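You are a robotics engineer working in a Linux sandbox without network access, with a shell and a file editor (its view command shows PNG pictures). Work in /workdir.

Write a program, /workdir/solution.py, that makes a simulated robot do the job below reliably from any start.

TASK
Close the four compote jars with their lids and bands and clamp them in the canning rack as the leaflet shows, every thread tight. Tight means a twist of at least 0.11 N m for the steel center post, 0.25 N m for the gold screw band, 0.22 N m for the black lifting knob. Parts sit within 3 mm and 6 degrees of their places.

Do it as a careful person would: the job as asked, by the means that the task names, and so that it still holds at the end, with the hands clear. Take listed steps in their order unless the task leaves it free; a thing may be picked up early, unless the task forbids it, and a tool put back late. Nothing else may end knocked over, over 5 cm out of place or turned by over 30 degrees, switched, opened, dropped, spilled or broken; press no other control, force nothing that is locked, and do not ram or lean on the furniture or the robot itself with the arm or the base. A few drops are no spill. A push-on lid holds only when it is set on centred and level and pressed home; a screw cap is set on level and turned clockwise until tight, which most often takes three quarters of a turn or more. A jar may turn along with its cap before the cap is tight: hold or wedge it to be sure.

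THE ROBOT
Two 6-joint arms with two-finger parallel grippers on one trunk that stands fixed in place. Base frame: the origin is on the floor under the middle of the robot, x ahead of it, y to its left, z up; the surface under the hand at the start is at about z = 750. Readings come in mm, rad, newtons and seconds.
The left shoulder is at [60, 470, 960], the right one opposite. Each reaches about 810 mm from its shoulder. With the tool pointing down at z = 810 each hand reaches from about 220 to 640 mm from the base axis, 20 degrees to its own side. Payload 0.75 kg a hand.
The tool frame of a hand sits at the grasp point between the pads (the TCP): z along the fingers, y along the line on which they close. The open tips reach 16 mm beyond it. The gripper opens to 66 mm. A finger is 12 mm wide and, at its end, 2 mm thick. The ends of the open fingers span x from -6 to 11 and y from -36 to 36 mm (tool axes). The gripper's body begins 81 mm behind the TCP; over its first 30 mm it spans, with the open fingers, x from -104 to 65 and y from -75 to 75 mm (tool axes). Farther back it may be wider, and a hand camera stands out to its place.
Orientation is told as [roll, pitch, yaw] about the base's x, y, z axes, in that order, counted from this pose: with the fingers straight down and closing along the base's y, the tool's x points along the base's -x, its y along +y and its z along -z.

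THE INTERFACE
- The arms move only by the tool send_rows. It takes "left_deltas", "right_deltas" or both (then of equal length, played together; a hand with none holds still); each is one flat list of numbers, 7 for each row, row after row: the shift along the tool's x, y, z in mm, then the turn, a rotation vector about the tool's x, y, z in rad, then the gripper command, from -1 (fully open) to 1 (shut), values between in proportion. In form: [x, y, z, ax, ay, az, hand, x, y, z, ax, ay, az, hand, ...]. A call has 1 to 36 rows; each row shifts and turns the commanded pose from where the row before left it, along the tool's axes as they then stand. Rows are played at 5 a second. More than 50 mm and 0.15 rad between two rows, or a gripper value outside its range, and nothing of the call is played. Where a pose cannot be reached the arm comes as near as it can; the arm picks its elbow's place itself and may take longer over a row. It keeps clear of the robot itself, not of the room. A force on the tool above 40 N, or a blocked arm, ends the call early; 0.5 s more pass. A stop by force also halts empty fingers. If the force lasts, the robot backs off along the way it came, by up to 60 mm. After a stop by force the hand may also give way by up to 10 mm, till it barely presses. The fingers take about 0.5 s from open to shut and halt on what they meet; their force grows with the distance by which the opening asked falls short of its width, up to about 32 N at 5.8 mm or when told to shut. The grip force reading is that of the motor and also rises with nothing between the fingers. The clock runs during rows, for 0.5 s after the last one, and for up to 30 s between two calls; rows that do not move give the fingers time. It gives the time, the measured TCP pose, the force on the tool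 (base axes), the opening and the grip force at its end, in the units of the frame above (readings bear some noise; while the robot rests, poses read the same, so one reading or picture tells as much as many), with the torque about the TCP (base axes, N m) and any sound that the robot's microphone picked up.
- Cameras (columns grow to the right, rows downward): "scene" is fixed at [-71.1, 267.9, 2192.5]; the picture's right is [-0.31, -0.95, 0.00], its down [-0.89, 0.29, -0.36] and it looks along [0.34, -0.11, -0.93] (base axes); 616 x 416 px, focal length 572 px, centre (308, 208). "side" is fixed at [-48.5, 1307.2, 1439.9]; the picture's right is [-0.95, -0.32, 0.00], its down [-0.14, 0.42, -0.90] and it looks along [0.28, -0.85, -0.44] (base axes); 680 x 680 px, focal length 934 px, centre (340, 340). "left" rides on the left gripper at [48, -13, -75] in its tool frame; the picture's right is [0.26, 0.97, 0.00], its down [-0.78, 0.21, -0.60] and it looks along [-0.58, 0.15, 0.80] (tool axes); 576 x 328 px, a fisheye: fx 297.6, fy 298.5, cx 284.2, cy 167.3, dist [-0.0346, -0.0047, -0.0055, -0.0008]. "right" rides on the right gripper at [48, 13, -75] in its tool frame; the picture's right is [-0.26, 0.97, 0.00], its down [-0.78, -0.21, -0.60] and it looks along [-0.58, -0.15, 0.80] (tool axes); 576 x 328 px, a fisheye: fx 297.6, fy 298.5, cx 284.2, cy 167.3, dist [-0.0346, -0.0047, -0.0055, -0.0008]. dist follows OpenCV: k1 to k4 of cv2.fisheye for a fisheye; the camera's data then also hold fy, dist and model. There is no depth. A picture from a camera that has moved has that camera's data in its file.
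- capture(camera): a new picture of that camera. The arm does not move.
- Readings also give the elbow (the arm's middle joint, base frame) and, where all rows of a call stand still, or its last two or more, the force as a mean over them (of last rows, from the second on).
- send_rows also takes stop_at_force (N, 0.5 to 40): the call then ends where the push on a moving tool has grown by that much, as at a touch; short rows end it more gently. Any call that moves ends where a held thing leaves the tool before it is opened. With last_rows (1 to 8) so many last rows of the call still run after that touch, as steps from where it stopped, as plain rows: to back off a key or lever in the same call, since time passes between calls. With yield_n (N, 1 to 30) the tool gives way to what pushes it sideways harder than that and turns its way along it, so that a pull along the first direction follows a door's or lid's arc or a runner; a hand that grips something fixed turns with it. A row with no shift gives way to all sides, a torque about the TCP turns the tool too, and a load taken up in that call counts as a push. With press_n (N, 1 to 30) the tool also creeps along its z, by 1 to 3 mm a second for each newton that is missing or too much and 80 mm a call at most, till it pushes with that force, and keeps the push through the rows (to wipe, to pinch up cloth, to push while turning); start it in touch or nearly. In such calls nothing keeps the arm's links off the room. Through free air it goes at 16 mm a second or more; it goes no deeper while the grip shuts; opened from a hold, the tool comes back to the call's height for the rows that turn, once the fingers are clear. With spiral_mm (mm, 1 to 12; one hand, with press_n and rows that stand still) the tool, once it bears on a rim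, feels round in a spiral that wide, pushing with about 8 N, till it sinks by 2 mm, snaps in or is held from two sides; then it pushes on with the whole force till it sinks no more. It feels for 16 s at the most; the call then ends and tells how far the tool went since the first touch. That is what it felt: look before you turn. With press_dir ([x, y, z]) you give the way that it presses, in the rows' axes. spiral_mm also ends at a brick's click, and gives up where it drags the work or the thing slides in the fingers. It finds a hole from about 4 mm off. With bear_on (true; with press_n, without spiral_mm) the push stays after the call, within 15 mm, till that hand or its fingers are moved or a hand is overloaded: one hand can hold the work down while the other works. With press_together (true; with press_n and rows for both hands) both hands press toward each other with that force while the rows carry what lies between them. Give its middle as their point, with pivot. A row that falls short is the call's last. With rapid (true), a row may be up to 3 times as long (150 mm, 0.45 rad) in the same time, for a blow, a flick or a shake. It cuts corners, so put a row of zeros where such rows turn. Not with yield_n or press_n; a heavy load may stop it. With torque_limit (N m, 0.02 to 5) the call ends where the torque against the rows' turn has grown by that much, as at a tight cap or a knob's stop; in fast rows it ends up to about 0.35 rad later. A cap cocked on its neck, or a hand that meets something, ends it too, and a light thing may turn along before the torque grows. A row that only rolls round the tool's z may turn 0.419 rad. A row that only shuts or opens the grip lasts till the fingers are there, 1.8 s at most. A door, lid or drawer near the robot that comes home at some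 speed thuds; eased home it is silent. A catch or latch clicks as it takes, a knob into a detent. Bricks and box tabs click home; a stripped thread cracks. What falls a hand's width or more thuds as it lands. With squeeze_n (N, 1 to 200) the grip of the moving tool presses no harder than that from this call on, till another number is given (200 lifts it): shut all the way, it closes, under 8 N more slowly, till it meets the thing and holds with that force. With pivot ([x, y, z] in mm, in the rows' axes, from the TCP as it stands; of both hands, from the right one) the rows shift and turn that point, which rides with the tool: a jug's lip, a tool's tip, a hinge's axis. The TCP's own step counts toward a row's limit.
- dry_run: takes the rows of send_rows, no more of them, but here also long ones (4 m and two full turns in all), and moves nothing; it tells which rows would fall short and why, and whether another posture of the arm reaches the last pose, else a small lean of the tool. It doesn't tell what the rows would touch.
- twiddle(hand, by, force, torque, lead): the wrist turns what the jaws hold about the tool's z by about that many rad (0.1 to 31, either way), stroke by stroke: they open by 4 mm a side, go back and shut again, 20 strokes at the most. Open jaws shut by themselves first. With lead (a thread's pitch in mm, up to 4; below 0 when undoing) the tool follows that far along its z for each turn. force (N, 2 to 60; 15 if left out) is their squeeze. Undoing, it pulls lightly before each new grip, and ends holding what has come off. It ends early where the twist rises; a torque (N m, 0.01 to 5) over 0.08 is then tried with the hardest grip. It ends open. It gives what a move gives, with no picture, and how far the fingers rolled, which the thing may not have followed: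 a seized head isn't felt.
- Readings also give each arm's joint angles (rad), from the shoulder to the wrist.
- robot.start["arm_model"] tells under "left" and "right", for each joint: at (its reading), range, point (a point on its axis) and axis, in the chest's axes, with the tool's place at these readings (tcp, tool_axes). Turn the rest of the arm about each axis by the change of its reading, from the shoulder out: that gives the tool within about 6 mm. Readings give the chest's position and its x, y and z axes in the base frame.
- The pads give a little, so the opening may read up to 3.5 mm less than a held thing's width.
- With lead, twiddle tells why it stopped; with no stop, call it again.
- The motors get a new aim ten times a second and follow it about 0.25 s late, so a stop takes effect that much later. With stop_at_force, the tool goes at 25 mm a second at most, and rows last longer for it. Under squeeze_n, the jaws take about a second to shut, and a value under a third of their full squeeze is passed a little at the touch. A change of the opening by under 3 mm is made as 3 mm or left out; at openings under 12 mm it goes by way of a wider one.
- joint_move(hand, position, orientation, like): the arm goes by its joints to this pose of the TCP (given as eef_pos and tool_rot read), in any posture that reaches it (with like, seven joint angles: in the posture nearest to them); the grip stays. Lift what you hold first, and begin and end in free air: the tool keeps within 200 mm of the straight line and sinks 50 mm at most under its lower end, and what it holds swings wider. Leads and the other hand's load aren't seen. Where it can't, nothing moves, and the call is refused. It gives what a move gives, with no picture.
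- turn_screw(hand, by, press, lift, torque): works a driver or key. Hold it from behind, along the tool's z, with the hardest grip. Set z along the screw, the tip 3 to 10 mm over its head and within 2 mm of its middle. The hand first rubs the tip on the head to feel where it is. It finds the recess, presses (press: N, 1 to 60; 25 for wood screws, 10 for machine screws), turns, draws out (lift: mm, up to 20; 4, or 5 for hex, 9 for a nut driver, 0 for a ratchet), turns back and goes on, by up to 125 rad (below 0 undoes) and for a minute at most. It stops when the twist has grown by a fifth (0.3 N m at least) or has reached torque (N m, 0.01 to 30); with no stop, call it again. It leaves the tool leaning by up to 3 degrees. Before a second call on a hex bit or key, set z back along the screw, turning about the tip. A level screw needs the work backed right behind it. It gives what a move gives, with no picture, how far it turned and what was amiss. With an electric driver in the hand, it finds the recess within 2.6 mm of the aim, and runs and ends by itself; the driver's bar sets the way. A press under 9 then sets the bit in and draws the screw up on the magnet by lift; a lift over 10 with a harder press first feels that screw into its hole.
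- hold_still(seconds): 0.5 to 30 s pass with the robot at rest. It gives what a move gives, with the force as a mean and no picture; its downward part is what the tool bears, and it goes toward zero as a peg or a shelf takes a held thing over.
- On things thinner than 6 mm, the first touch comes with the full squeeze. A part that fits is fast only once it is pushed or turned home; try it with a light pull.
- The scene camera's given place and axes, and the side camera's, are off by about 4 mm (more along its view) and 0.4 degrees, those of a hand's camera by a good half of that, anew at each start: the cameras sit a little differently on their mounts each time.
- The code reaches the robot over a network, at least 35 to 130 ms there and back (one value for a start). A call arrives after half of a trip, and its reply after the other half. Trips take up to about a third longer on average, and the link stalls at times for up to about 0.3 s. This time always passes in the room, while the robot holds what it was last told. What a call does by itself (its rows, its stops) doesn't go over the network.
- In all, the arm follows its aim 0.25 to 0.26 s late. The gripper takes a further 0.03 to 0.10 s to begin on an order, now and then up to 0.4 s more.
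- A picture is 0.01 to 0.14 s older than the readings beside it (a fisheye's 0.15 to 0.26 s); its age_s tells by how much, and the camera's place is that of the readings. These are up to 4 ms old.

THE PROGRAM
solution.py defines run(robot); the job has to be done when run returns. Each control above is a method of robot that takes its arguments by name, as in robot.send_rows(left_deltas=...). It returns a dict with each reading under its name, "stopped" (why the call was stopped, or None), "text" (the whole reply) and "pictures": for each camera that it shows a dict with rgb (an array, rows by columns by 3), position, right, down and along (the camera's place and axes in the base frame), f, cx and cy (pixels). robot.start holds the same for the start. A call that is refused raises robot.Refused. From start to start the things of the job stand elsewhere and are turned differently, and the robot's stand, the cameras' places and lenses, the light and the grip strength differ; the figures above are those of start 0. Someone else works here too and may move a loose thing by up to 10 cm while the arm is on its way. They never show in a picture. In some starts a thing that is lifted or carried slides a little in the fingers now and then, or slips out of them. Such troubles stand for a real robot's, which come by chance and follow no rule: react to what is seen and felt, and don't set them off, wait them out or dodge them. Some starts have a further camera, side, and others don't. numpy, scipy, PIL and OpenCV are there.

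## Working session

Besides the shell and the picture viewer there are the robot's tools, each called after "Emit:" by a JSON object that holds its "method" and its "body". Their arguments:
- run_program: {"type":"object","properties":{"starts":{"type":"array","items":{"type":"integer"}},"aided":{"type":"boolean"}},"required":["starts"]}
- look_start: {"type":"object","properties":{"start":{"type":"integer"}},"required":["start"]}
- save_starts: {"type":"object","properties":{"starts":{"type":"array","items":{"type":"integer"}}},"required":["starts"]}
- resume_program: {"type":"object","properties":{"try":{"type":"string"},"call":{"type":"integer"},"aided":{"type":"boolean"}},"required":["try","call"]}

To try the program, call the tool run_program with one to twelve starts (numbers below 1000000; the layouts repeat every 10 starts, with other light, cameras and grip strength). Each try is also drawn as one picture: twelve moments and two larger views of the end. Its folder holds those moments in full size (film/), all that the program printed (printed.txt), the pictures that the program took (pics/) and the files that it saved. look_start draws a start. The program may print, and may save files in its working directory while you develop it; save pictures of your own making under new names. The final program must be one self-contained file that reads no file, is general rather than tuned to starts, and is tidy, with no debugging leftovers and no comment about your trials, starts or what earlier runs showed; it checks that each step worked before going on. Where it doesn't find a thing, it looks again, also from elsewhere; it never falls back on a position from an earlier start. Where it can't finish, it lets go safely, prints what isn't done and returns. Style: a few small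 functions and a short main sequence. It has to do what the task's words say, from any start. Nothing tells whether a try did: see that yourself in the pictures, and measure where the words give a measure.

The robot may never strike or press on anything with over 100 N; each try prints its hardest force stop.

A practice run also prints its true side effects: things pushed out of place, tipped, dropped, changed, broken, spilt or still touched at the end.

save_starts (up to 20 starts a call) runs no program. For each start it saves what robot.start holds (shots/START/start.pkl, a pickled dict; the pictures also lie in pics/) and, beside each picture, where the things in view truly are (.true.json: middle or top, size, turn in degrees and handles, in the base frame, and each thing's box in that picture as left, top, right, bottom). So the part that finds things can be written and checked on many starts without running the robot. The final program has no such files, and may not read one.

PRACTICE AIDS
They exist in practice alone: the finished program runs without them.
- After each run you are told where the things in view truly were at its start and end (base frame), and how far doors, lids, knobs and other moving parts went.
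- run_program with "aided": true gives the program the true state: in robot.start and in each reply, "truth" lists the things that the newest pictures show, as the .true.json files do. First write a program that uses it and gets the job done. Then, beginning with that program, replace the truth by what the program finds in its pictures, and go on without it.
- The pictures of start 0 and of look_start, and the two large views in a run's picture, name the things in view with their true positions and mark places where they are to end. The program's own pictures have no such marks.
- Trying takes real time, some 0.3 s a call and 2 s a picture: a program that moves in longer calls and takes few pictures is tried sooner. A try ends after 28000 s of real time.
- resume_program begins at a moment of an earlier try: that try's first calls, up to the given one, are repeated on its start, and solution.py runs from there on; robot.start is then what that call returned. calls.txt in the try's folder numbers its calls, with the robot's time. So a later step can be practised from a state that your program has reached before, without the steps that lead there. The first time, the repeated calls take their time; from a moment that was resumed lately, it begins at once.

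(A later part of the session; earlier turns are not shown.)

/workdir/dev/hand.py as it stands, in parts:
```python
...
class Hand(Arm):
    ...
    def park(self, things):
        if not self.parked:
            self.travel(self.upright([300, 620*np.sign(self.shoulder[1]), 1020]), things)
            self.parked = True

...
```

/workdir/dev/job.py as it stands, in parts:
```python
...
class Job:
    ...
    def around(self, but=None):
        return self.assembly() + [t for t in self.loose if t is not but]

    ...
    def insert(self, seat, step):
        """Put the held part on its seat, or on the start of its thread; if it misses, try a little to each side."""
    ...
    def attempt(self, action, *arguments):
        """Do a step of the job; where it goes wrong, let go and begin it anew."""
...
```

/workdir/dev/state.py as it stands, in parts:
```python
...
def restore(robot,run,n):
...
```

```bash
cd /workdir; cat dev/parts.py dev/survey.py dev/hand.py
```

```text
from vision import *

def finger_edges(gap):
    ends = [((-1.43, 0, 16.2), (-19.04, 4.63, -35), 22), ((0.5, 0.04, 16.2), (6.2, 0.04, 16.2), 6),
            ((8.34, 1.69, 16.2), (14.07, 11.27, -10), 16)]
    P = np.concatenate([np.linspace(a, b, n + 1)[1:] for a, b, n in ends]) + [0, gap/2, 0]
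    D = np.concatenate([np.tile(unit(np.subtract(b, a)), (n, 1)) for a, b, n in ends])
    return np.r_[P, P*[1, -1, 1]], np.r_[D, D*[1, -1, 1]]

FINGER = np.array([(-1.5, 0, 16.2), (8.4, 0, 16.2), (8.4, 1.8, 16.2), (17, 16, -21), (24, 26, -36), (24, 26, -60),
                   (-27.6, 30, -60), (-27.6, 6.9, -60)])

def mask_fingers(view, mount, gap):
    for side in (1, -1):
        P = (FINGER + [0, gap/2, 0])*[1, side, 1]
        outline = view.pixels(apply(inv(mount), np.linspace(P, np.roll(P, -1, 0), 9, axis=1).reshape(-1, 3)))
        cv2.fillPoly(view.free, [np.round(outline).astype(np.int32)], 0)
    view.free = cv2.erode(view.free, np.ones((7, 7), np.uint8))

def calibrate(view, given, gap):
    model = lambda T: finger_edges(gap)
    T = max((slide(view, model, pose([0, 0, dz]) @ inv(given), 16) for dz in range(-4, 5, 2)), key=lambda s: s[0])[1]
    return refine(view, model, T, inv(given), [2.2]*3 + [0.004]*3, (6, 4, 3, 2, 1.5))

TABLE, BOARD = 750.0, 762.0
DECK, POCKET = 18.3, 53.2

def around(radius, turn=0.0):
    return [(radius*np.cos(a), radius*np.sin(a)) for a in turn + np.arange(4)*np.pi/2]

Kind = namedtuple('Kind', 'name count radius height width opening tips period clear shape')
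KINDS = {kind.name: kind for kind in (
    Kind('rack', 1, 85, DECK, 6, 26, DECK + 3, np.pi/2, 0.7,
         [Solid([(85, 1), (85, DECK), (0, DECK)]), Solid([(2.9, DECK), (2.9, DECK + 9), (0, DECK + 9)])]
         + [Solid([(29, DECK), (27.3, DECK), (27.3, DECK - 2)], 6, at, k*np.pi/2) for k, at in enumerate(around(POCKET))]),
    Kind('plate', 1, 78, 15, 26, 44, 5.5, np.pi/2, 0.75,
         [Solid([(78, 0), (78, 3), (0, 3)]), Solid([(0, 3), (13, 3), (13, 15), (3.1, 15), (3.1, 10)])]
         + [Solid([(12, 3), (10.75, 3), (10.75, 0)], 0, at) for at in around(53.3, np.pi/4)]),
    Kind('band', 4, 27, 20.3, 54, 66, 6, 0, 0.82, [Solid([(0, 0), (27, 0), (27, 20.3), (16.7, 20.3), (16.7, 18)])]),
    Kind('lid', 4, 22, 14, 44, 60, 6.5, 0, 0.78, [Solid([(0, 8.4), (22.15, 8.4), (22.15, 13.2), (0, 14.2)])]),
    Kind('collar', 1, 11, 12.5, 22, 40, 3, 0, 0.75, [Solid([(0, 0.2), (11, 0.2), (11, 12.4), (3.45, 12.4), (3.45, 5)])]),
    Kind('knob', 1, 17, 25, 34, 52, 9, np.pi/4, 0.55, [Solid([(0, 10.3), (17, 10.3), (17, 21.7), (14.3, 25), (0, 25)], 8, (0, 0), np.pi/8, 1.9)]),
    Kind('jar', 4, 29, 62, 50, 66, 29, np.pi/3, 0.6,
         [Solid([(0, 5), (25, 5), (25, 45.6), (0, 52)], 6), Solid([(17.7, 46), (17.7, 55), (0, 55)])]),
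    Kind('post', 1, 10.5, 96, 18, 38, 34, np.pi/3, 0.55,
         [Solid([(0, 1), (9, 1), (9, 59.4), (0, 60.5)], 6), Solid([(3, 60), (3, 95.5), (0, 96.3)])]))}

class Thing:
    """A part and the pose of its foot."""

    def __init__(self, kind, T, score=1.0):
        self.kind, self.T, self.score = kind, T, score

    @property
    def centre(self):
        return apply(self.T, [0, 0, self.kind.height/2])

    @property
    def tilt(self):
        return np.arccos(np.clip(self.T[2, 2], -1, 1))

    @property
    def top(self):
        return self.centre[2] + self.kind.height/2*abs(self.T[2, 2]) + self.kind.radius*np.sin(self.tilt)
from parts import *

class Plan:
    """The scene camera's picture, laid flat just above the board, and where each kind of thing may lie in it."""
    CELL, HEIGHT = 2.0, 775.0

    def __init__(self, view, shift):
        self.eye, self.shift = view.T[:3, 3], shift
        self.xy = np.stack(np.meshgrid(np.arange(150, 820, self.CELL), np.arange(-760, 800, self.CELL), indexing='ij'), -1)
        uv = view.pixels(apply(inv(view.T), np.dstack([self.xy, np.full(self.xy.shape[:2], self.HEIGHT)])))
        rgb = view.sample(view.rgb, uv)
        self.edge_maps, colour = edge_maps(slopes(rgb)), colours(rgb)
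        middle = colour[(np.abs(self.xy - [470, 50]) < [130, 300]).all(2)]
        self.red, self.yellow, self.bright = np.moveaxis(colour - np.median(middle[middle[:, 0] > np.percentile(middle[:, 0], 40)], 0), 2, 0)
        self.brown = (np.abs(self.red) < 0.075) & (np.abs(self.yellow) < 0.07)
        _, labels, stats, _ = cv2.connectedComponentsWithStats(cv2.morphologyEx(np.uint8(self.brown), cv2.MORPH_OPEN, np.ones((7, 7))))
        board = self.xy[labels == 1 + stats[1:, cv2.CC_STAT_AREA].argmax()]
        self.board = cv2.boxPoints(cv2.minAreaRect(np.float32(self.at_height(board, BOARD))))

    def at_height(self, xy, z):
        return self.eye[:2] + (xy - self.eye[:2])*(z - self.eye[2])/(self.HEIGHT - self.eye[2])

    def kernel(self, radius):
        n = int(radius/self.CELL) + 3
        v, u = np.mgrid[-n:n + 1, -n:n + 1]*self.CELL
        return np.hypot(u, v), np.round(np.arctan2(v, u)*8/np.pi) % 8

    def ring(self, image, inner, outer):
        """Mean of the image between two radii about each place."""
        r, _ = self.kernel(outer)
        k = np.float32((r >= inner) & (r <= outer))
        return cv2.filter2D(np.float32(image), -1, k/k.sum())

    def rim(self, radius):
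        """How well a circle about each place follows edges."""
        r, bins = self.kernel(radius)
        k = np.float32(np.maximum(1 - np.abs(r - radius)/self.CELL, 0))
        return sum(cv2.filter2D(m, -1, k*(bins == b)) for b, m in enumerate(self.edge_maps))/k.sum()

    def likelihood(self, name):
        ramp = lambda image, a, b: np.clip((image - a)/(b - a), 0, 1)
        grey = ramp(self.red, -0.08, -0.14)
        if name in ('rack', 'plate'):
            radius = 85 if name == 'rack' else 78
            return self.rim(radius)*self.ring(grey, 0, radius - 4)
        if name == 'lid':
            return self.rim(21)*self.ring(ramp(self.red, -0.22, -0.28), 0, 17)
        if name == 'band':
            hollow = ramp(self.ring(self.bright, 18, 24) - self.ring(self.bright, 0, 10), -0.1, 0.2)
            return (self.rim(26) + self.rim(16.5))/2*hollow*ramp(self.ring(self.yellow, 18, 26), -0.1, 0.05)
        if name == 'jar':
            filled = np.max([ramp(self.yellow, 0.05, 0.15), ramp(self.red - self.yellow, 0, 0.1)*(self.yellow < -0.1),
                             ramp(self.bright, 0.15, 0.35)], 0)
            return self.rim(27)*self.ring(~self.brown, 0, 26)**2*ramp(self.ring(filled, 0, 24), -0.1, 0.5)
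        if name == 'knob':
            return self.rim(16)*self.ring(grey*ramp(self.bright, 0.05, -0.2), 0, 13)
        if name == 'collar':
            return self.ring(ramp(self.red, 0.1, 0.35)*ramp(self.yellow, -0.22, -0.12), 0, 11)*(1 - self.ring(self.red > 0.15, 17, 23))*0.6
        return self.ring(grey, 0, 9)*self.ring(self.brown, 22, 30)**2*0.6

    def find(self, name, count, taken):
        """The likeliest things of a kind, best first, away from those that are taken."""
        kind = KINDS[name]
        xy = self.at_height(self.xy, BOARD + kind.height*0.7)
        score = self.likelihood(name)*((xy > self.board.min(0) - [45, 110]) & (xy < self.board.max(0) + [65, 110])).all(2)
        found, new = [], taken
        for _ in range(count):
            for thing in new:
                for z in (BOARD, thing.top):
                    seen = self.eye[:2] + (thing.centre[:2] - self.shift - self.eye[:2])*(self.HEIGHT - self.eye[2])/(z - self.eye[2])
                    cell = np.round((seen - self.xy[0, 0])/self.CELL).astype(int)
                    cv2.circle(score, cell[::-1].tolist(), int((thing.kind.radius + 0.5*kind.radius)/self.CELL), 0, -1)
            best = np.unravel_index(score.argmax(), score.shape)
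            new = [Thing(kind, pose([*(xy[best] + self.shift), BOARD]), score[best])]
            found += new
        return found
from survey import *
from scipy.optimize import least_squares

class Trouble(Exception):
    """A step did not work out."""

def alone(kind):
    return [(kind.shape, np.eye(4))]

def level(T, z):
    """The pose, set level at height z."""
    return pose([*T[:2, 3], z], rot(swing(T[:3, 2], [0, 0, 1])) @ T[:3, :3])

def yaw(T):
    return np.arctan2(T[1, 0], T[0, 0])

def hand_points(gap):
    """Points on the fingers and on the underside of the gripper and its camera."""
    up = np.array([0, 6, 12, 20, 30, 45, 60])
    finger = [np.c_[x, side*(gap/2 + y), 16.2 - up] for side in (1, -1) for x, y in (
        (-1.5 - 0.34*up, 0.1*up), (-1.5 - 0.25*up, 2 + 0.3*up), (3.4 + 0*up, 2 + 0.37*up), (8.4 + 0.22*up, 2 + 0.37*up))]
    x, y = np.mgrid[-104:70:14, -75:76:15].reshape(2, -1)
    body = np.c_[x, y, np.where(x > 35, -66, -81)][(np.abs(x) < 40) | (np.abs(y) < 35)]
    return np.concatenate(finger + [body])

def clearance(T, gap, things, floor):
    """How far the hand at T stays from the things and from the floor under it."""
    P = apply(T, hand_points(gap))
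    apart = [np.maximum(norm(P[:, :2] - t.centre[:2], axis=1) - t.kind.radius - t.kind.height/3*np.sin(t.tilt), P[:, 2] - t.top).min()
             for t in things if norm(t.centre[:2] - T[:2, 3]) < 260]
    return min(apart + [3*(P[:, 2].min() - floor)])

class Hand(Arm):
    """An arm with its camera and what it holds."""

    def __init__(self, robot, side):
        super().__init__(robot, side)
        view = View(robot.start['pictures'][side])
        self.mount = inv(calibrate(view, inv(self.tool) @ view.T, self.gap).T)
        self.held, self.view, self.parked = None, None, False

    def look(self):
        view = View(self.robot.capture(camera=self.side)['pictures'][self.side])
        view.T = self.tool @ self.mount
        mask_fingers(view, self.mount, self.gap)
        self.view = view
        return view

    def travel(self, T, things):
        """Go to T, passing over the things on the way."""
        self.parked, now, T = False, self.tool, self.within_reach(T)
        wide, hang = 55, 22
        if self.held:
            wide, hang = max(wide, self.held.kind.radius + 25), max(hang, self.held.T[2, 3]) + 0.4*self.held.kind.radius
        way = np.array([S[:2, 3] for S in [now] + self.line(now, T, 15)])
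        apart = [norm(way - t.centre[:2], axis=1).min() - t.kind.radius for t in things]
        safe = 16 + max([BOARD + 15 + hang] + [t.top + (hang if d < wide else -66) for t, d in zip(things, apart) if d < 125])
        stops = [lift(S, safe - S[2, 3]) for S in (now, T) if S[2, 3] < safe - 3 and norm(T[:2, 3] - now[:2, 3]) > 12]
        moved = self.go(*stops, T)
        log('travel', self.side, T[:3, 3], 'safe', safe, 'err', self.tool[:3, 3] - T[:3, 3], self.reply['stopped'])
        self.check_hold()
        if not moved:
            raise Trouble('the arm was stopped on its way')

    def park(self, things):
        if not self.parked:
            self.travel(self.upright([300, 620*np.sign(self.shoulder[1]), 1020]), things)
            self.parked = True

    def check_hold(self):
        if self.held and not -6 < self.gap - self.held.kind.width < 10:
            name, self.held = self.held.kind.name, self.held if self.gap > 2.5 else None
            raise Trouble(f'the {name} is not held as it should be')

    def find(self, view, thing, reach):
        """Where the thing lies, upright or not, near where it is thought to be; None if it is not there."""
        kind, xy = thing.kind, thing.centre[:2]
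        floors = thing.T[2, 3] + np.array([0, 6, 12]) if thing.T[2, 3] > BOARD + 4 and thing.tilt < 0.1 else [TABLE, BOARD]
        guesses = [pose([*xy, z], rot_z(a)) for z in floors for a in np.arange(0, kind.period + 0.01, 0.2)]
        best = search(view, alone(kind), guesses, [6, 6, 1.5, 0.012, 0.012, 0.2], reach)
        log('  upright', kind.name, best.T[:3, 3], best.share, best.count)
        if best.share < kind.clear and kind.name != 'plate':
            tilts, ways = ([1.57], 24) if kind.height > 50 else ([0.3, 0.6, 0.9, 1.3], 8)
            guesses = [pose([*xy, floors[0] + (25 if kind.name == 'jar' else 16)], rot_z(a) @ rot_y(tilt)) @ pose([0, 0, -kind.height/2])
                       for tilt in tilts for a in np.arange(ways)*2*np.pi/ways]
            other = search(view, alone(kind), guesses + [thing.T, best.T], [5, 5, 5, 0.25, 0.25, 0.2], reach)
            log('  tilted', other.T[:3, 3], other.T[:3, 2], other.share, other.count)
            best = other if other.share > best.share + 0.08 and other.count > 0.8*best.count else best
        show(view, alone(kind), best, kind.name)
        return Thing(kind, best.T) if best.share > 0.6*kind.clear and best.count > 20 else None

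    def inspect(self, thing, things):
        """Look at a thing from above, and from other sides if it is not found."""
        for spin, height in ((0, 60), (1.0, 90), (-1.0, 90)):
            out = unit((thing.centre - self.shoulder)*[1, 1, 0])
            back = max(norm((thing.centre - self.shoulder)[:2]) - 580, 0)*0.3
            self.travel(self.upright([*(thing.centre - out*back)[:2], thing.top + height], spin), things + [thing])
            found = self.find(self.look(), thing, 60)
            if found:
                return found
        raise Trouble(f'the {thing.kind.name} is not where it was seen')

    def grasps(self, thing, things, leans):
        """Tool poses that can take the thing, best first."""
        kind, axis, tilted = thing.kind, thing.T[:3, 2], thing.tilt > 0.12
        if tilted:
            yaws = np.arctan2(axis[1], axis[0]) + np.array([0, np.pi])
        else:
            step = np.pi/12 if kind.name == 'rack' else kind.period or np.pi/12
            yaws = yaw(thing.T) + np.pi/2 + np.arange(0, 2*np.pi - 0.01, step)
        point = apply(thing.T, [0, 0, kind.tips + (6 if tilted else 4)])
        floor = TABLE if tilted else thing.T[2, 3]
        ranked = []
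        for a in yaws:
            for lean in leans:
                pad = [3, 0, 10 if tilted else 12] if tilted or lean else [0.8, 0, 12]
                T = pose(point, rot_z(a) @ rot_y(lean) @ DOWN) @ pose(-np.array(pad))
                q = self.inverse(T)
                if self.allows(T) and q[2] > 0.56:
                    room = min(clearance(T @ pose([0, 0, -back]), kind.opening, things, floor) for back in (0, 25))
                    ranked.append((-min(room, 7) + 8*abs(lean) + 0.7*abs(q[5]) + 20*max(0.75 - q[2], 0) + 6*max(0.6 - q[4], 0), room, T))
        return [T for _, room, T in sorted(ranked, key=lambda r: r[0]) if room > 0]

    def grasp(self, thing, T, things):
        """Close the fingers on the thing, with the tool at T."""
        kind, grip = thing.kind, inv(thing.T) @ T
        above = pose([0, 0, -max(thing.top - T[2, 3] + 30, 28)])
        self.grip = float(np.clip(1 - kind.opening/33, -1, 1))
        self.travel(T @ above, things + [thing])
        view = self.look()
        slack = 0.15 if thing.tilt > 0.12 else 0.012
        fit = search(view, alone(kind), [thing.T], [4, 4, 1.5, slack, slack, 0.1], 12)
        log('  again', fit.T[:3, 3] - thing.T[:3, 3], fit.share, fit.count)
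        show(view, alone(kind), fit, 'pre')
        if fit.share < 0.55*kind.clear:
            raise Trouble(f'the {kind.name} has moved')
        W = fit.T if thing.tilt > 0.12 else level(fit.T, fit.T[2, 3])
        if not kind.period:
            W = pose(W[:3, 3], rot(swing(thing.T[:3, 2], W[:3, 2])) @ thing.T[:3, :3])
        T = W @ grip
        self.settle(T @ pose([0, 0, -max(thing.top - T[2, 3] + 22, 20)]), within=2, short=(-4, 4))
        self.go(T @ pose([0, 0, -5]), step=12)
        self.close_on(Thing(kind, W), T)

    def close_on(self, thing, T):
        kind = thing.kind
        ok = self.settle(T, within=0.9)
        self.shut()
        self.held = Thing(kind, inv(self.tool) @ thing.T)
        log('  gripped', ok, self.gap, self.held.T[:3, 3], self.force)
        self.held.T[1, 3] -= apply(self.held.T, [0, 0, kind.tips])[1]
        if not -6 < self.gap - kind.width < 10:
            self.held = None
            raise Trouble(f'the fingers missed the {kind.name}')

    def weigh_up(self, view):
        """Update where the held thing sits in the fingers, in which it may have slid or swung."""
        kind, pads = self.held.kind, self.tool @ pose([3, 0, 11])
        fit = search(view, alone(kind), [self.tool @ self.held.T], [1.5, 1.5, 1.5, 0.05, 0.05, 0.05])
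        if fit.share < 0.8*kind.clear:
            guesses = [pads @ pose([0, 0, down], rot_y(a)) @ inv(pads) @ self.tool @ self.held.T for down in (0, 5, 10) for a in np.arange(-0.6, 0.7, 0.2)]
            other = search(view, alone(kind), guesses, [3, 3, 3, 0.12, 0.12, 0.1], 20)
            log('  slid?', fit.share, other.share, offset(inv(self.tool @ self.held.T) @ other.T)*[1, 1, 1, 57, 57, 57])
            fit = other if other.share > fit.share + 0.12 else fit
        log('  held', offset(inv(self.tool @ self.held.T) @ fit.T)*[1, 1, 1, 57, 57, 57], fit.share, fit.count, 'at', (inv(self.tool) @ fit.T)[:3, 3], 'gap', self.gap)
        show(view, alone(kind), fit, 'held')
        if fit.share > 0.5*kind.clear:
            self.held.T = inv(self.tool) @ fit.T

    def release(self):
        """Open the fingers and draw back along them."""
        kind, self.held = self.held and self.held.kind, None
        self.relax()
        self.open(kind.opening if kind else min(self.gap + 14, 66))
        self.go(self.tool @ pose([0, 0, -max(kind.height - kind.tips + 14, 35) if kind else -50]), step=15)

    def set_down(self, W, things):
        """Put the held thing on the board at pose W."""
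        self.travel(lift(W @ inv(self.held.T), 22), things)
        self.weigh_up(self.look())
        T = W @ inv(self.held.T)
        self.settle(T, within=2.5, short=(3, 9))
        self.step(lift(T, -2.5))
        log('  set down', self.tool[:3, 3] - T[:3, 3], self.force)
        self.check_hold()
        self.release()
```

```bash
cd /workdir; cat dev/job.py
```

```text
from hand import *

RACK = KINDS['rack']
LEANS = np.radians(np.arange(-52.5, 53, 7.5))

# In the leaflet's order: height of each part's seat in the rack, how far above its seat the part
# meets the assembly, how far it is screwed down, and the twist that makes it tight.
Step = namedtuple('Step', 'seat entry thread twist')
STEPS = {'post': Step(20.2, 7, 3, 0.11), 'jar': Step(5, 13.5, 0, 0), 'lid': Step(61, 6, 0, 0), 'band': Step(56.7, 18, 5, 0.25),
         'plate': Step(80.2, 36.3, 0, 0), 'collar': Step(95.2, 21.3, 0, 0), 'knob': Step(107.7, 8.8, 8, 0.22)}

def top_grip(kind):
    """The tool's pose on an upright part, in the part's frame."""
    return pose([0, 0, kind.tips + 16], rot_z(-np.pi/2) @ DOWN) @ pose([-0.5, 0, 0])

def sits(found, seat):
    D = inv(seat) @ found
    return norm(D[:2, 3]) < 4 and abs(D[2, 3]) < 2.3 and D[2, 2] > 0.997

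def is_apple(view, jar):
    """Whether the compote is yellow rather than purple."""
    P = np.array([(*xy, z) for xy in around(12) + around(12, 0.8) + around(5) for z in (15, 25, 35, 45, 55)])
    uv = view.pixels(apply(inv(view.T) @ jar.T, P))
    yellow = np.mean(colours(view.sample(view.rgb, uv[view.sees(uv)]))[:, 1])
    log('  yellow', yellow)
    return yellow > 0.15

class Job:
    def __init__(self, robot):
        self.robot = robot
        self.hands = [Hand(robot, side) for side in ('left', 'right')]
        self.rack, self.fitted, self.loose, self.phantoms = None, [], [], []
        self.shift, self.sightings, self.seat, self.stray = np.zeros(2), [], None, None

    def assembly(self):
        return [self.rack] + [Thing(t.kind, self.rack.T @ t.T) for t in self.fitted] if self.rack else []

    def around(self, but=None):
        return self.assembly() + [t for t in self.loose if t is not but]

    def survey(self):
        """Move the arms aside and list the loose things that the scene camera shows."""
        for hand in self.hands:
            hand.park(self.around())
        plan = Plan(View(self.robot.capture(camera='scene')['pictures']['scene']), self.shift)
        self.board, self.loose = plan.board + self.shift, []
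        self.rack = self.rack or plan.find('rack', 1, [])[0]
        for name, kind in KINDS.items():
            if kind is not RACK:
                count = kind.count - sum(t.kind is kind for t in self.fitted)
                self.loose += plan.find(name, count, self.around() + [t for t in self.phantoms if t.kind is kind])
        log('survey', *[f'{t.kind.name}({t.centre[0]:.0f},{t.centre[1]:.0f}){t.score:.2f}' for t in self.loose])

    def study_rack(self, hand):
        """Look at the rack from several postures; gives what the joints read and where the rack appeared at each."""
        seen, rack = [], self.rack
        out = (rack.centre - hand.shoulder)*[1, 1, 0]
        for back, z, spin in ((20, 900, 1.2), (70, 900, 0), (20, 930, -1.2), (-10, 900, -2.4)):
            hand.travel(hand.upright(hand.shoulder*[1, 1, 0] + unit(out)*(min(norm(out), 660) - back) + [0, 0, z], spin), self.around())
            view = hand.look()
            guesses = [rack.T @ pose(R=rot_z(a)) for a in (np.arange(-0.72, 0.8, 0.09) if not seen else [0])]
            fit = search(view, alone(RACK), guesses, [8, 8, 8, 0.06, 0.06, 0.1], 45)
            show(view, alone(RACK), fit, 'cal')
            if fit.share > 0.5:
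                rack = Thing(RACK, fit.T @ pose(R=rot_z(-np.pi/2*np.round(yaw(inv(self.rack.T) @ fit.T)*2/np.pi))))
                seen.append((hand.side, hand.read, inv(hand.tool) @ rack.T, fit.spread))
        hand.park(self.around())
        if len(seen) < 2:
            raise Trouble('the rack was not found')
        return seen

    def calibrate(self, hands):
        """Find the errors of both arms' joint readings, and the rack's pose, that agree best with all looks at the rack."""
        self.sightings.append([look for hand in hands for look in self.study_rack(hand)])

        def misses(x):
            places, errors = x[12:].reshape(-1, 3), {hand.side: (hand, error) for hand, error in zip(self.hands, x[:12].reshape(2, 6))}
            return np.concatenate([x[:12]/np.tile([0.015, 0.025, 0.025, 0.05, 0.05, 0.05], 2)] + [
                offset(inv(pose([*place[:2], BOARD], rot_z(place[2]))) @ errors[side][0].forward(q + errors[side][1]) @ S)
                / np.hypot(spread, [0.5]*3 + [0.003]*3) for place, looks in zip(places, self.sightings) for side, q, S, spread in looks])
        x = np.r_[np.zeros(12), np.tile([*self.rack.T[:2, 3], yaw(self.rack.T)], len(self.sightings))]
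        x = least_squares(misses, x, loss='soft_l1', x_scale=[0.01]*12 + [3, 3, 0.01]*len(self.sightings)).x
        self.hands[0].error, self.hands[1].error = x[:6], x[6:12]
        self.rack = Thing(RACK, pose([*x[-3:-1], BOARD], rot_z(x[-1])))
        log('calibrated', np.degrees(x[:12]), x[12:], 'rms', np.sqrt(np.mean(misses(x)**2)), 'mount', *[hand.mount[:3, 3] for hand in hands])

    def spots(self, kind, things, keep_off=()):
        """Free places on the board for a thing of that kind, with the room about each."""
        low, high = self.board.min(0), self.board.max(0)
        edge = kind.radius if kind is RACK else min(kind.radius, 40) + 14
        xy = np.mgrid[low[0] + edge:high[0] - edge:12, low[1] + edge:high[1] - edge:12].reshape(2, -1).T
        circles = [(t.centre[:2], t.kind.radius) for t in things] + [(self.pin, 5)] + list(keep_off)
        return xy, np.min([norm(xy - c, axis=1) - r for c, r in circles], 0) - kind.radius

    def plan_move(self, hand, thing, keep_off):
        """How this hand could bring the thing nearer to standing upright under the builder: a cost, the grasp and the thing's new pose."""
        kind, things = thing.kind, self.around(thing)
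        xy, room = self.spots(kind, things, keep_off)
        far, own = norm(xy - self.builder.shoulder[:2], axis=1), norm(xy - hand.shoulder[:2], axis=1)
        cost = -np.minimum(room, 30) + 0.3*np.maximum(own - 560, 0) + 0.3*np.maximum(far - 560, 0) + 0.02*norm(xy - thing.centre[:2], axis=1)
        fits = (room > 8) & (own > 250) & (own < 700)
        gains = thing.tilt > 0.12 or len(keep_off) > 0 or far < norm((thing.centre - self.builder.shoulder)[:2]) - 30
        stood = level(thing.T, 0)[:3, :3]
        ways = [(stood, fits & (far < 568) & (far > 250)), (stood, fits & gains & (own < 600)),
                (thing.T[:3, :3], fits & (thing.tilt > 1.2) & (own < 480) & (own > 360) & (room > 25))]
        grasps = hand.grasps(thing, things, LEANS)[:40]
        for rank, (R, allowed) in enumerate(ways):
            places = xy[allowed][np.argsort(cost[allowed])]
            for place in np.r_[places[:1], places[1::max(len(places)//14, 1)]]:
                for T in grasps:
                    W = self.put_pose(hand, thing, T, R, place, things)
                    if W is not None:
                        return rank, T, W
        return np.inf, None, None

    def move_aside(self, hand, thing, keep_off=()):
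        """Move a thing that this hand has just seen, with the other hand if that does it better; gives the thing at its new place."""
        rank, T, W = self.plan_move(hand, thing, keep_off)
        if rank > 0 and self.plan_move(self.other(hand), thing, keep_off)[0] < rank:
            hand, thing = self.examine(thing, self.other(hand))
            rank, T, W = self.plan_move(hand, thing, keep_off)
        if T is None:
            raise Trouble(f'there is no way to move the {thing.kind.name}')
        log('move aside', thing.kind.name, hand.side, rank, thing.centre, 'to', W[:3, 3], 'tilt', np.degrees(thing.tilt))
        hand.grasp(thing, T, self.around(thing))
        self.loose.remove(thing)
        hand.set_down(W, self.around())
        self.loose.append(Thing(thing.kind, W))
        return self.loose[-1]

    def put_pose(self, hand, thing, T, R, place, things):
        """A pose for the thing at a place, turned so that the hand, holding it as at T, can put it there; or None."""
        grip, best = inv(thing.T) @ T, (np.inf, None)
        lying = R[2, 2] < 0.5
        out = np.arctan2(*(place - hand.shoulder[:2])[::-1])
        yaws = out + np.array([-np.pi/2, np.pi/2]) - np.arctan2(R[1, 2], R[0, 2]) if lying else np.arange(16)*np.pi/8
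        for a in yaws:
            W = pose([*place, BOARD + (25 if lying else thing.kind.height/2)], rot_z(a) @ R) @ pose([0, 0, -thing.kind.height/2])
            q = hand.inverse(W @ grip)
            cost = abs(q[5] - hand.inverse(T)[5])*0.3 + abs(q[3]) + 8*max(0.75 - q[2], 0) + 4*max(0.6 - q[4], 0)
            if cost < best[0] and q[2] > 0.56 and hand.allows(W @ grip) and clearance(W @ grip, thing.kind.opening, things, BOARD - 1) > 2:
                best = cost, W
        return best[1]

    def other(self, hand):
        return self.hands[hand is self.hands[0]]

    def examine(self, thing, hand=None):
        """The hand that is to deal with a loose thing, and the thing as that hand sees it."""
        far = lambda hand: norm((thing.centre - hand.shoulder)[:2])
        hand = hand or (self.builder if far(self.builder) < 600 else min(self.hands, key=far))
        self.other(hand).park(self.around())
        hand.grip = -1.0
        self.phantoms.append(thing)
        found = hand.inspect(thing, self.around(thing))
        self.phantoms.pop()
        self.loose = [found if t is thing else t for t in self.loose]
        return hand, found

    def fetch(self, name):
        """Have the builder take a thing of that kind from straight above; gives the seat that it is meant for."""
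        self.survey()
        self.loose += [self.stray] if self.stray else []
        thing = self.stray or min((t for t in self.loose if t.kind.name == name),
                                  key=lambda t: norm(t.centre - self.builder.shoulder) - 3000*min(t.score, 0.15))
        self.stray = None
        for _ in range(5):
            hand, thing = self.examine(thing)
            grasps = hand.grasps(thing, self.around(thing), [0]) if hand is self.builder and thing.tilt < 0.12 else []
            if grasps:
                seat = self.seat_for(thing, hand.view)
                hand.grasp(thing, grasps[0], self.around(thing))
                self.loose.remove(thing)
                return seat
            thing = self.move_aside(hand, thing)
        raise Trouble(f'the {name} could not be brought within reach')

    def seat_for(self, thing, view):
        """A free place for the thing, in the rack's frame: blueberry jars front and back, apple jars left and right."""
        kind, z = thing.kind, STEPS[thing.kind.name].seat
        seats = [pose([0, 0, z])] if kind.count == 1 else [pose([*xy, z], rot_z(k*np.pi/2)) for k, xy in enumerate(around(POCKET))]
        if kind.name == 'jar':
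            seats = seats[int(is_apple(view, thing))::2]
        for seat in seats:
            stack = self.stack(seat)
            if not any(t.kind is kind for t in stack):
                return pose([*stack[-1].T[:2, 3], z]) if stack else seat
        raise Trouble(f'there is no place left for this {kind.name}')

    def stack(self, seat):
        """The fitted parts that share the seat's axis."""
        return [t for t in self.fitted if norm(t.T[:2, 3] - seat[:2, 3]) < 20]

    def track(self, view, part=None):
        """Update the rack's pose from a picture of the builder's, in which the held thing or another part may hide it."""
        hand, was, sigma = self.builder, level(self.rack.T, BOARD), [2, 2, 0.7, 0.004, 0.004, 0.03]
        group = alone(RACK) + [(t.kind.shape, t.T) for t in self.fitted]
        screens = [(hand.held.kind.shape, hand.tool @ hand.held.T)] if hand.held else [(part.kind.shape, part.T)] if part else []
        fit = search(view, group, [was], sigma, 0, screens)
        if fit.share < 0.55:
            guesses = [was @ pose(R=rot_z(a)) for a in np.arange(-0.3, 0.31, 0.06)]
            other = search(view, group, guesses, sigma, 40, screens)
            fit = other if other.count > 1.15*fit.count + 5 else fit
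        log('  rack', offset(inv(self.rack.T) @ fit.T)*[1, 1, 1, 57, 57, 57], fit.share, fit.count, 'at', fit.T[:3, 3], np.degrees(rotvec(fit.T[:3, :3])))
        show(view, group, fit, 'rack', screens)
        if fit.share > 0.4 and fit.count > 30:
            self.rack.T = fit.T

    def prepare(self):
        """Find the things, calibrate both arms and choose the one that is to build."""
        self.rack = None
        self.survey()
        self.builder, rough = min(self.hands, key=lambda hand: norm(self.rack.centre - hand.shoulder)), self.rack
        self.calibrate(self.hands)
        self.shift = self.rack.centre[:2] - rough.centre[:2]
        self.survey()
        self.pin = next(t for t in self.loose if t.kind.name == 'post').centre[:2]

    def stretch(self, xy):
        """How far the builder must reach for the farthest pocket, with the rack at xy."""
        pockets = np.array(around(POCKET)) @ self.rack.T[:2, :2].T
        return np.max([norm(xy + p - self.builder.shoulder[:2], axis=-1) for p in pockets], 0)

    def bring_rack(self):
        """Clear a lane and slide the rack along it, by its stud, till every pocket can be reached from straight above."""
        hand = self.builder
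        while self.stretch(self.rack.centre[:2]) > 582:
            self.survey()
            here, xy = self.rack.centre[:2], self.spots(RACK, [])[0]
            xy = xy[self.stretch(xy) < 570]
            lanes = np.linspace(here, xy, 14)
            gaps = lambda centre, radius: norm(lanes - centre, axis=2) - RACK.radius - radius
            in_way = np.array([g.min(0) < np.minimum(g[0] - 2, 10) for g in (gaps(t.centre[:2], t.kind.radius) for t in self.loose)])
            best = np.argmin(in_way.sum(0) + 0.01*norm(xy - here, axis=1) + 99*(gaps(self.pin, 10.5).min(0) < 14))
            log('lane', here, xy[best], [t.kind.name for t, b in zip(self.loose, in_way[:, best]) if b])
            if in_way[:, best].any():
                self.move_aside(*self.examine(self.loose[in_way[:, best].argmax()]), [(c, RACK.radius + 8) for c in lanes[:, best]])
                continue
            hand.grasp(self.rack, hand.grasps(self.rack, self.loose, LEANS)[0], self.loose)
            T, shift = hand.tool, np.r_[xy[best] - here, 0]
            hand.go(*[pose(shift*k) @ T for k in (0.35, 0.7, 1 + 8/norm(shift))], step=10, free=False)
            log('dragged', hand.tool[:3, 3] - T[:3, 3], shift, hand.force, hand.gap, hand.reply['stopped'])
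            hand.check_hold()
            self.rack = Thing(RACK, level(hand.tool @ hand.held.T, BOARD))
            hand.release()
            self.calibrate([hand])

    def room(self, T, kind, seat):
        """How far the builder's open hand at T stays from all that is not under the seat."""
        axis = (self.rack.T @ seat)[:2, 3]
        return clearance(T, kind.opening, [t for t in self.around() if norm(t.centre[:2] - axis) > 15], BOARD)

    def stroke(self, kind, seat):
        """The widest span of roll angles over which the hand is clear while it holds a part on its seat."""
        hand, angles = self.builder, np.arange(-2.65, 2.66, 0.05)
        q = hand.inverse(hand.within_reach(self.rack.T @ seat @ top_grip(kind)))
        blocked = np.flatnonzero([True] + [self.room(hand.forward([*q[:5], a]), kind, seat) < 2 for a in angles] + [True])
        k = np.diff(blocked).argmax()
        return angles[blocked[k]], angles[blocked[k + 1] - 2]

    def turned(self, kind, seat, grip):
        """The seat, turned as suits the part and leaves room for a hand with that grip; for a thread, to the start of a stroke."""
        hand, start = self.builder, STEPS[kind.name].twist and self.stroke(kind, seat)[0]

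        def cost(S):
            T = hand.within_reach(self.rack.T @ S @ grip)
            if STEPS[kind.name].twist:
                return abs(hand.inverse(T)[5] - start - step/2)
            return 99*(not hand.allows(T)) - min(self.room(T, kind, seat), 7) + 0.3*norm(rotvec(T[:3, :3] @ DOWN))
        step = kind.period or np.pi/36
        return min((seat @ pose(R=rot_z(a)) for a in np.arange(0, 2*np.pi - 0.01, step)), key=cost)

    def over(self, seat, height):
        """The tool's pose with the held part that high over its seat."""
        return self.rack.T @ lift(seat, height) @ inv(self.builder.held.T)

    def standing(self, seat):
        """Where the held part's foot is, counted from its seat."""
        return offset(inv(self.rack.T @ seat) @ self.builder.tool @ self.builder.held.T)*[1, 1, 1, 57.3, 57.3, 57.3]

    def lower(self, seat, step):
        """From just over its entry, lower the held part as far as it goes; True if that is home, or the start of its thread."""
        hand = self.builder
        hand.sink(self.standing(seat)[2] - step.entry + 2.5)
        log('  enter', self.standing(seat), hand.force)
        for _ in range(14):
            was = self.standing(seat)[2]
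            if was > step.thread + 4:
                hand.step(self.over(seat, max(was - 6, step.thread)), hand.held.T[2, 3])
                log('  down', self.standing(seat), hand.force)
            if self.standing(seat)[2] > was - 1.5:
                hand.press(2)
                log('  press', self.standing(seat), hand.force)
            if self.standing(seat)[2] > was - 1:
                break
        hand.check_hold()
        return self.standing(seat)[2] < step.thread + min((step.entry - step.thread)/2 + 0.3, 4)

    def caught(self, seat, step):
        """Give the held part its first stroke and try its thread with a light pull; it stays put if the thread has caught."""
        hand = self.builder
        if not step.twist or hand.held.kind.name == 'band':
            return True
        hand.twist(self.stroke(hand.held.kind, seat)[1], step.twist)
        was = hand.tool[2, 3]
        hand.step(lift(hand.tool, 8))
        log('  pull', hand.tool[2, 3] - was, self.standing(seat), hand.force)
        return hand.tool[2, 3] - was < 3

    def insert(self, seat, step):
        """Put the held part on its seat, or on the start of its thread; if it misses, try a little to each side."""
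        hand, kind = self.builder, self.builder.held.kind
        hand.travel(self.over(seat, step.entry + 20), self.around())
        for k, side in enumerate([(0, 0)]*3 + around(1.0) + around(1.8, np.pi/4)):
            aside = pose([*side, 0]) @ seat
            for within, short in ((2, (4, 9)), (0.5 if kind.count == 1 else 0.7, (2, 5.5)))[k > 0:]:
                hand.weigh_up(hand.look())
                if hand.held.T[2, 2] > -0.985 or abs(hand.held.T[2, 3] - kind.tips - 16) > 7:
                    raise Trouble(f'the {kind.name} has slid in the fingers')
                self.track(hand.view)
                ok = hand.settle(self.over(aside, step.entry), hand.held.T[2, 3], within, short)
                log('  lined up', k, ok, self.standing(aside))
                hand.check_hold()
            if self.lower(aside, step) and self.caught(seat, step):
                return
            hand.go(lift(hand.tool, step.entry + 10 - self.standing(seat)[2]), self.over(aside, step.entry + 10), step=8)
        raise Trouble(f'the {kind.name} does not go onto its seat')

    def sight(self, kind, seat):
        """Look at a part that should be on its seat, and at the rack under it; its pose in the rack, or None if it is not there."""
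        view, sigma = self.builder.look(), [1.5, 1.5, 1, 0.01, 0.01, 0.08]
        self.track(view, Thing(kind, self.rack.T @ seat))
        screens = [(t.kind.shape, t.T) for t in self.assembly()]
        fit = search(view, alone(kind), [self.rack.T @ seat], sigma, 0, screens)
        if fit.share < 0.8*kind.clear:
            guesses = [self.rack.T @ seat @ pose([0, 0, z], rot_z(a)) for a in np.arange(0, kind.period + 0.01, 0.15) for z in (-3, 0, 3)]
            other = search(view, alone(kind), guesses, sigma, 10, screens)
            fit = other if other.share > fit.share + 0.08 else fit
        log('  sighted', kind.name, offset(inv(self.rack.T @ seat) @ fit.T)*[1, 1, 1, 57, 57, 57], fit.share, fit.count)
        show(view, alone(kind), fit, 'sight', screens)
        return inv(self.rack.T) @ fit.T if fit.share > 0.6*kind.clear else None

    def look_again(self, kind, seat):
        """Like sight, but from above and from one side after another."""
        hand = self.builder
        for spin in (0, 1.2, -1.2):
            hand.travel(hand.upright(apply(self.rack.T @ seat, [0, 0, kind.height + 45]), spin), self.around())
            found = self.sight(kind, seat)
            if found is not None:
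                return found
        self.seat, self.stray = None, Thing(kind, self.rack.T @ seat)
        raise Trouble(f'the {kind.name} is not on its seat')

    def regrip(self, kind, roll):
        """Let go of a part that is on its thread, roll back and take it again, centred by sight."""
        hand = self.builder
        seat = pose([*self.seat[:2, 3], self.seat[2, 3] + self.standing(self.seat)[2]])
        hand.held = None
        hand.relax()
        hand.open(kind.opening)
        back = hand.read[5] - roll + 0.1
        hand.follow([hand.q - [0, 0, 0, 0, 0, back - (back % kind.period if kind.period else 0.1)]])
        facing = rot_z(yaw(inv(self.rack.T) @ hand.tool @ inv(top_grip(kind))))
        found = self.sight(kind, pose(seat[:3, 3], facing))
        if found is None:
            raise Trouble(f'the {kind.name} is not seen between the fingers')
        W = self.rack.T @ pose(found[:3, 3], facing)
        hand.close_on(Thing(kind, W), W @ top_grip(kind))

    def screw(self, kind, step):
        """Turn the part on the seat, stroke by stroke, till it is tight."""
        hand, (start, end) = self.builder, self.stroke(kind, self.seat)
        if not hand.held:
            found = self.look_again(kind, lift(self.seat, step.thread/2))
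            part = Thing(kind, self.rack.T @ self.turned(kind, found, top_grip(kind)))
            hand.grasp(part, part.T @ top_grip(kind), self.around())
        for stroke in range(16):
            if hand.read[5] > end - 0.6:
                self.regrip(kind, start)
            hand.press(1)
            tight = hand.twist(end, step.twist)
            log('  stroke', stroke, tight, self.standing(self.seat), hand.gap, hand.reply['stopped'])
            hand.check_hold()
            if tight:
                return
        raise Trouble(f'the {kind.name} does not get tight')

    def accept(self, kind, step):
        """Let go of the part and see that it sits where it should."""
        hand, seat, found = self.builder, self.seat, None
        if hand.held:
            seat = pose(seat[:3, 3], rot_z(yaw(inv(self.rack.T) @ hand.tool @ hand.held.T)))
            hand.release()
            found = self.sight(kind, seat)
        if found is None or not sits(found, seat):
            found = self.look_again(kind, seat)
        if not sits(found, seat):
            if not step.twist:
                self.seat, self.stray = None, Thing(kind, self.rack.T @ found)
            raise Trouble(f'the {kind.name} does not sit right')
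        self.fitted.append(Thing(kind, pose([*found[:2, 3]*(kind.count > 1), step.seat], rot_z(yaw(found)))))
        for part in self.stack(seat):
            part.T[:2, 3] = self.fitted[-1].T[:2, 3]
        self.phantoms, self.seat = [], None

    def fit(self, name):
        """Fetch a part of that kind and fit it, or go on with the one that is on the seat already."""
        hand, kind, step = self.builder, KINDS[name], STEPS[name]
        log('=== fit', name)
        if self.seat is None:
            if name == 'plate':  # it will hide the rack, so the rack is sighted beforehand from the same posture
                hand.travel(self.rack.T @ pose([0, 0, step.seat + step.entry + kind.tips + 20], DOWN), self.around())
                self.track(hand.look())
            seat = self.fetch(name)
            seat = self.turned(kind, seat, inv(hand.held.T))
            log('  room', self.room(self.over(seat, 0), kind, seat))
            self.insert(seat, step)
            self.seat = seat
        if step.twist:
            self.screw(kind, step)
        self.accept(kind, step)

    def let_go(self):
        """Free both hands: a part that is on its seat stays there, any other is put on the board."""
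        for hand in self.hands:
            if hand.held and hand.held.kind is not RACK and (self.seat is None or hand is not self.builder):
                try:
                    self.put_away(hand)
                except Trouble as trouble:
                    print(trouble)
            if not hand.parked:
                hand.release()

    def put_away(self, hand):
        thing, things = Thing(hand.held.kind, hand.tool @ hand.held.T), self.around()
        xy, room = self.spots(thing.kind, things)
        cost = -np.minimum(room, 25) + 0.3*np.abs(norm(xy - hand.shoulder[:2], axis=1) - 470).clip(80)
        for place in xy[np.argsort(cost)[:200:4]]:
            W = self.put_pose(hand, thing, hand.tool, level(thing.T, 0)[:3, :3], place, things)
            if W is not None:
                return hand.set_down(W, things)

    def attempt(self, action, *arguments):
        """Do a step of the job; where it goes wrong, let go and begin it anew."""
        for k in range(8):
            try:
                return action(*arguments)
            except (Trouble, self.robot.Refused) as trouble:
                print(f'{trouble}: trying again')
                log('!!!', trouble)
                self.phantoms = self.phantoms if k % 3 < 2 else []
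                self.let_go()
        raise Trouble('a step failed again and again')
```

```bash
cd /workdir; cat dev/dbg.py dev/rec.py dev/state.py dev/fm.py tmp/ed.py dev/views.py; ls runs
```

```text
"""development-only logging"""
import numpy as np, cv2, os
robot=None; count=[0]
def fmt(x):
    if isinstance(x,(float,np.floating)): return f'{x:.2f}'
    if isinstance(x,np.ndarray): return '['+' '.join(f'{v:.1f}' if abs(v)>=9.95 else f'{v:.2f}' for v in x.ravel())+']'
    return str(x)
def log(*a):
    if robot is not None: robot.log(*map(fmt,a))
def show(view,group,fit,tag,screens=()):
    if robot is None: return
    from vision import edges,inv,apply
    T=inv(view.T)@fit.T;P,D=edges(group,T,[(s,inv(view.T)@S) for s,S in screens]);uv=view.pixels(apply(T,P))
    im=cv2.resize((255*(view.rgb/255.)**.8).astype(np.uint8),None,fx=2,fy=2,interpolation=cv2.INTER_CUBIC)
    for q in uv[view.sees(uv)]: cv2.circle(im,tuple(np.round(q*2+.5).astype(int).tolist()),1,(0,255,0),-1)
    im=im[::-1,::-1,::-1].copy();cv2.putText(im,f'{robot.n} {tag} {fit.share:.2f}',(300,24),0,.9,(255,255,0),2)
    os.makedirs('fits',exist_ok=True);cv2.imwrite(f'fits/{robot.n:04d}_{tag}.jpg',im,[cv2.IMWRITE_JPEG_QUALITY,85])
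"""records every call of the robot for offline study"""
import pickle,time,sys,builtins
import numpy as np
np.set_printoptions(precision=2,suppress=True,linewidth=200)
class Rec:
    def __init__(s,robot):
        s._r=robot; s.start=robot.start; s.Refused=robot.Refused; s.calls=[]; s.n=0; s.f=open('log.txt','w'); s.extra={}; s.t0=time.time()
        s.pk=open('calls.pkl','wb'); pickle.dump(('start',{},robot.start,None),s.pk)
    def __getattr__(s,name):
        def f(**k):
            t=time.time()
            o=getattr(s._r,name)(**k); s.n+=1
            pickle.dump((name,k,o,dict(s.extra)),s.pk); s.pk.flush()
            return o
        return f
    def log(s,*a):
        print(f'[{s.n}]',*a,*([f't={time.time()-s.t0:.0f}'] if str(a[0]).startswith('===') else []),file=s.f,flush=True)
def load(run):
    run=run+("*" if "start" not in run else "")
    import glob
    f=open(glob.glob(f'/workdir/runs/{run}/calls.pkl')[0],'rb');out=[]
    while True:
        try: out.append(pickle.load(f))
        except EOFError: return out
def notes(o):
    return [l for l in o['text'].split('\n') if not l.startswith(('left','right','chest','time_s','stops so'))] or ''
"""dev only: checkpoints of the job's state, for resume_program"""
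import pickle,os,glob
def save(job,robot,tag):
    keep=[(o,o.robot,getattr(o,'view',None)) for o in [job]+job.hands]
    for o,_,_ in keep: o.robot=None; o.view=None
    os.makedirs('state',exist_ok=True); pickle.dump(job,open(f'state/{robot.n:04d}_{tag}.pkl','wb'))
    for o,r,v in keep: o.robot=r; o.view=v
def restore(robot,run,n):
    job=pickle.load(open(glob.glob(f'/workdir/runs/{run}/state/{n:04d}_*.pkl')[0],'rb'))
    for o in [job]+job.hands: o.robot=robot
    robot.n=n
    from parts import KINDS
    for t in [job.rack]+job.fitted+job.loose+job.phantoms+[h.held for h in job.hands if h.held]: t.kind=KINDS[t.kind.name]
    for k,x in dict(seat=None,stray=None,sightings=[]).items():
        if not hasattr(job,k): setattr(job,k,x)
    return job
import sys,glob,cv2; sys.path.insert(0,'/workdir/dev')
from mont import mont
run=glob.glob('/workdir/runs/'+sys.argv[1]+'*')[0]
fs=[f for n in sys.argv[4:] for f in sorted(glob.glob(f'{run}/fits/{n}*.jpg'))]
mont([cv2.imread(f)[...,::-1] for f in fs],int(sys.argv[2]),float(sys.argv[3]))
def sub(path,old,new):
    s=open(path).read(); assert s.count(old)==1,(path,old,s.count(old)); open(path,'w').write(s.replace(old,new))
def between(path,a,b,new):
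    s=open(path).read(); i=s.index(a); j=s.index(b,i) if b else len(s); open(path,'w').write(s[:i]+new+s[j:])
m,v,p,h,j,sv=[f'/workdir/dev/{n}.py' for n in ('motion','vision','parts','hand','job','survey')]
"""dev only: calibrated hand-camera views of a run, with the truth beside them"""
import sys; sys.path.insert(0,'/workdir/dev')
from job import *; from rec import load; import pickle,glob,os
def views(run,first=0,last=10**9):
    c=load(run)
    sts={int(os.path.basename(f)[:4]):f for f in glob.glob(f'/workdir/runs/{run}/state/*.pkl')}
    out=[];lastr=c[0][2];cur=None
    for i,(n,k,o,e) in enumerate(c):
        if 'left_eef_pos' in o: lastr=o
        if i in sts: cur=pickle.load(open(sts[i],'rb'))
        if n=='capture' and k['camera']!='scene' and cur is not None and first<=i<=last:
            h=next(h for h in cur.hands if h.side==k['camera']);h.note(lastr)
            v=View(o['pictures'][h.side]);v.tool=h.tool;v.T=h.tool@h.mount;mask_fingers(v,h.mount,h.gap)
            v.i,v.run,v.side,v.gap,v.truth,v.builder=i,run,h.side,h.gap,o.get('truth'),h.side==cur.builder.side
            v.rack=cur.rack.T.copy()
            out.append(v)
    return out
def kindof(name):
    for k in('lid','band','plate','collar','post','knob','jar'):
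        if k in name: return k
002_start0
003_start7
004_start8
005_start8
006_start1
006_start11
006_start14
007_start18
008_start11
008_start12
008_start6
009_start1
009_start8
010_start1
010_start14
011_start21
011_start22
011_start25
011_start26
011_start29
011_start30
```

```bash
cd /workdir; cat > solution.py <<'EOF'
import sys; sys.path.insert(0,'/workdir/dev')
from job import *; from rec import *; import dbg, traceback, state
def run(robot):
    robot=dbg.robot=Rec(robot)
    try: main(robot)
    except Exception: log(traceback.format_exc()); print(traceback.format_exc()[-200:])
def main(robot):
    job=state.restore(robot,'011_start26',261)
    job.attempt(job.fit,'knob')
    for h in job.hands: h.park(job.around())
    log('=== done')
EOF
ls runs/011_start26/state runs/011_start30/state
```

```text
runs/011_start26/state:
0025_prepared.pkl
0078_post.pkl
0167_plate.pkl
0203_collar.pkl
0261_knob.pkl

runs/011_start30/state:
0025_post.pkl
0025_prepared.pkl
0103_plate.pkl
0149_collar.pkl
0179_knob.pkl
```

Emit:
{"method": "resume_program", "body": {"try": "011_start26", "call": 261, "aided": true}}

```text
start 26: the program ran to its end; ended at 731 s after 161 calls; force stops 0; side effects: none; picture: runs/012_start26/film.png
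truly, at the start (base frame, mm): apple compote jar middle [329.0, 104.0, 793.0], turned 117.0 degrees; glass jar lid middle [358.0, -362.0, 769.0], turned 23.0 degrees; blueberry compote jar middle [352.0, 316.0, 793.0], turned -66.0 degrees; glass jar lid middle [432.0, -189.0, 769.0], turned 165.0 degrees; apple compote jar middle [331.0, 416.0, 793.0], turned 149.0 degrees; glass jar lid middle [321.0, -189.0, 769.0], turned -91.0 degrees; blueberry compote jar middle [365.0, 231.0, 793.0], turned -164.0 degrees; glass jar lid middle [609.0, -308.0, 769.0], turned -102.0 degrees; hold-down plate middle [545.0, 254.0, 769.0], turned 113.0 degrees; red collar middle [359.0, -299.0, 768.0], turned -112.0 degrees; steel center post middle [378.0, -30.0, 810.0], turned -90.0 degrees; gold screw band middle [623.0, -98.0, 772.0], turned -96.0 degrees; gold screw band middle [564.0, -375.0, 772.0], turned 90.0 degrees; gold screw band middle [480.0, -405.0, 768.0], turned 104.0 degrees; gold screw band middle [559.0, -212.0, 772.0], turned -100.0 degrees; black lifting knob middle [536.0, -298.0, 774.0], turned 31.0 degrees
truly, at the end (base frame, mm): apple compote jar middle [439.0, 351.0, 793.0], turned 164.0 degrees; glass jar lid middle [358.0, -362.0, 769.0], turned 23.0 degrees; blueberry compote jar middle [352.0, 316.0, 793.0], turned -66.0 degrees; glass jar lid middle [432.0, -189.0, 769.0], turned 165.0 degrees; apple compote jar middle [331.0, 416.0, 793.0], turned 149.0 degrees; glass jar lid middle [321.0, -189.0, 769.0], turned -91.0 degrees; blueberry compote jar middle [365.0, 231.0, 793.0], turned -164.0 degrees; glass jar lid middle [609.0, -308.0, 769.0], turned -102.0 degrees; hold-down plate middle [428.0, 108.0, 850.0], turned -180.0 degrees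; red collar middle [428.0, 108.0, 864.0], turned -61.0 degrees; steel center post middle [429.0, 108.0, 830.0], turned 44.0 degrees; gold screw band middle [623.0, -98.0, 772.0], turned -96.0 degrees; gold screw band middle [564.0, -375.0, 772.0], turned 90.0 degrees; gold screw band middle [480.0, -405.0, 768.0], turned 105.0 degrees; gold screw band middle [559.0, -212.0, 772.0], turned -100.0 degrees; black lifting knob middle [429.0, 108.0, 883.0], turned 72.0 degrees
```

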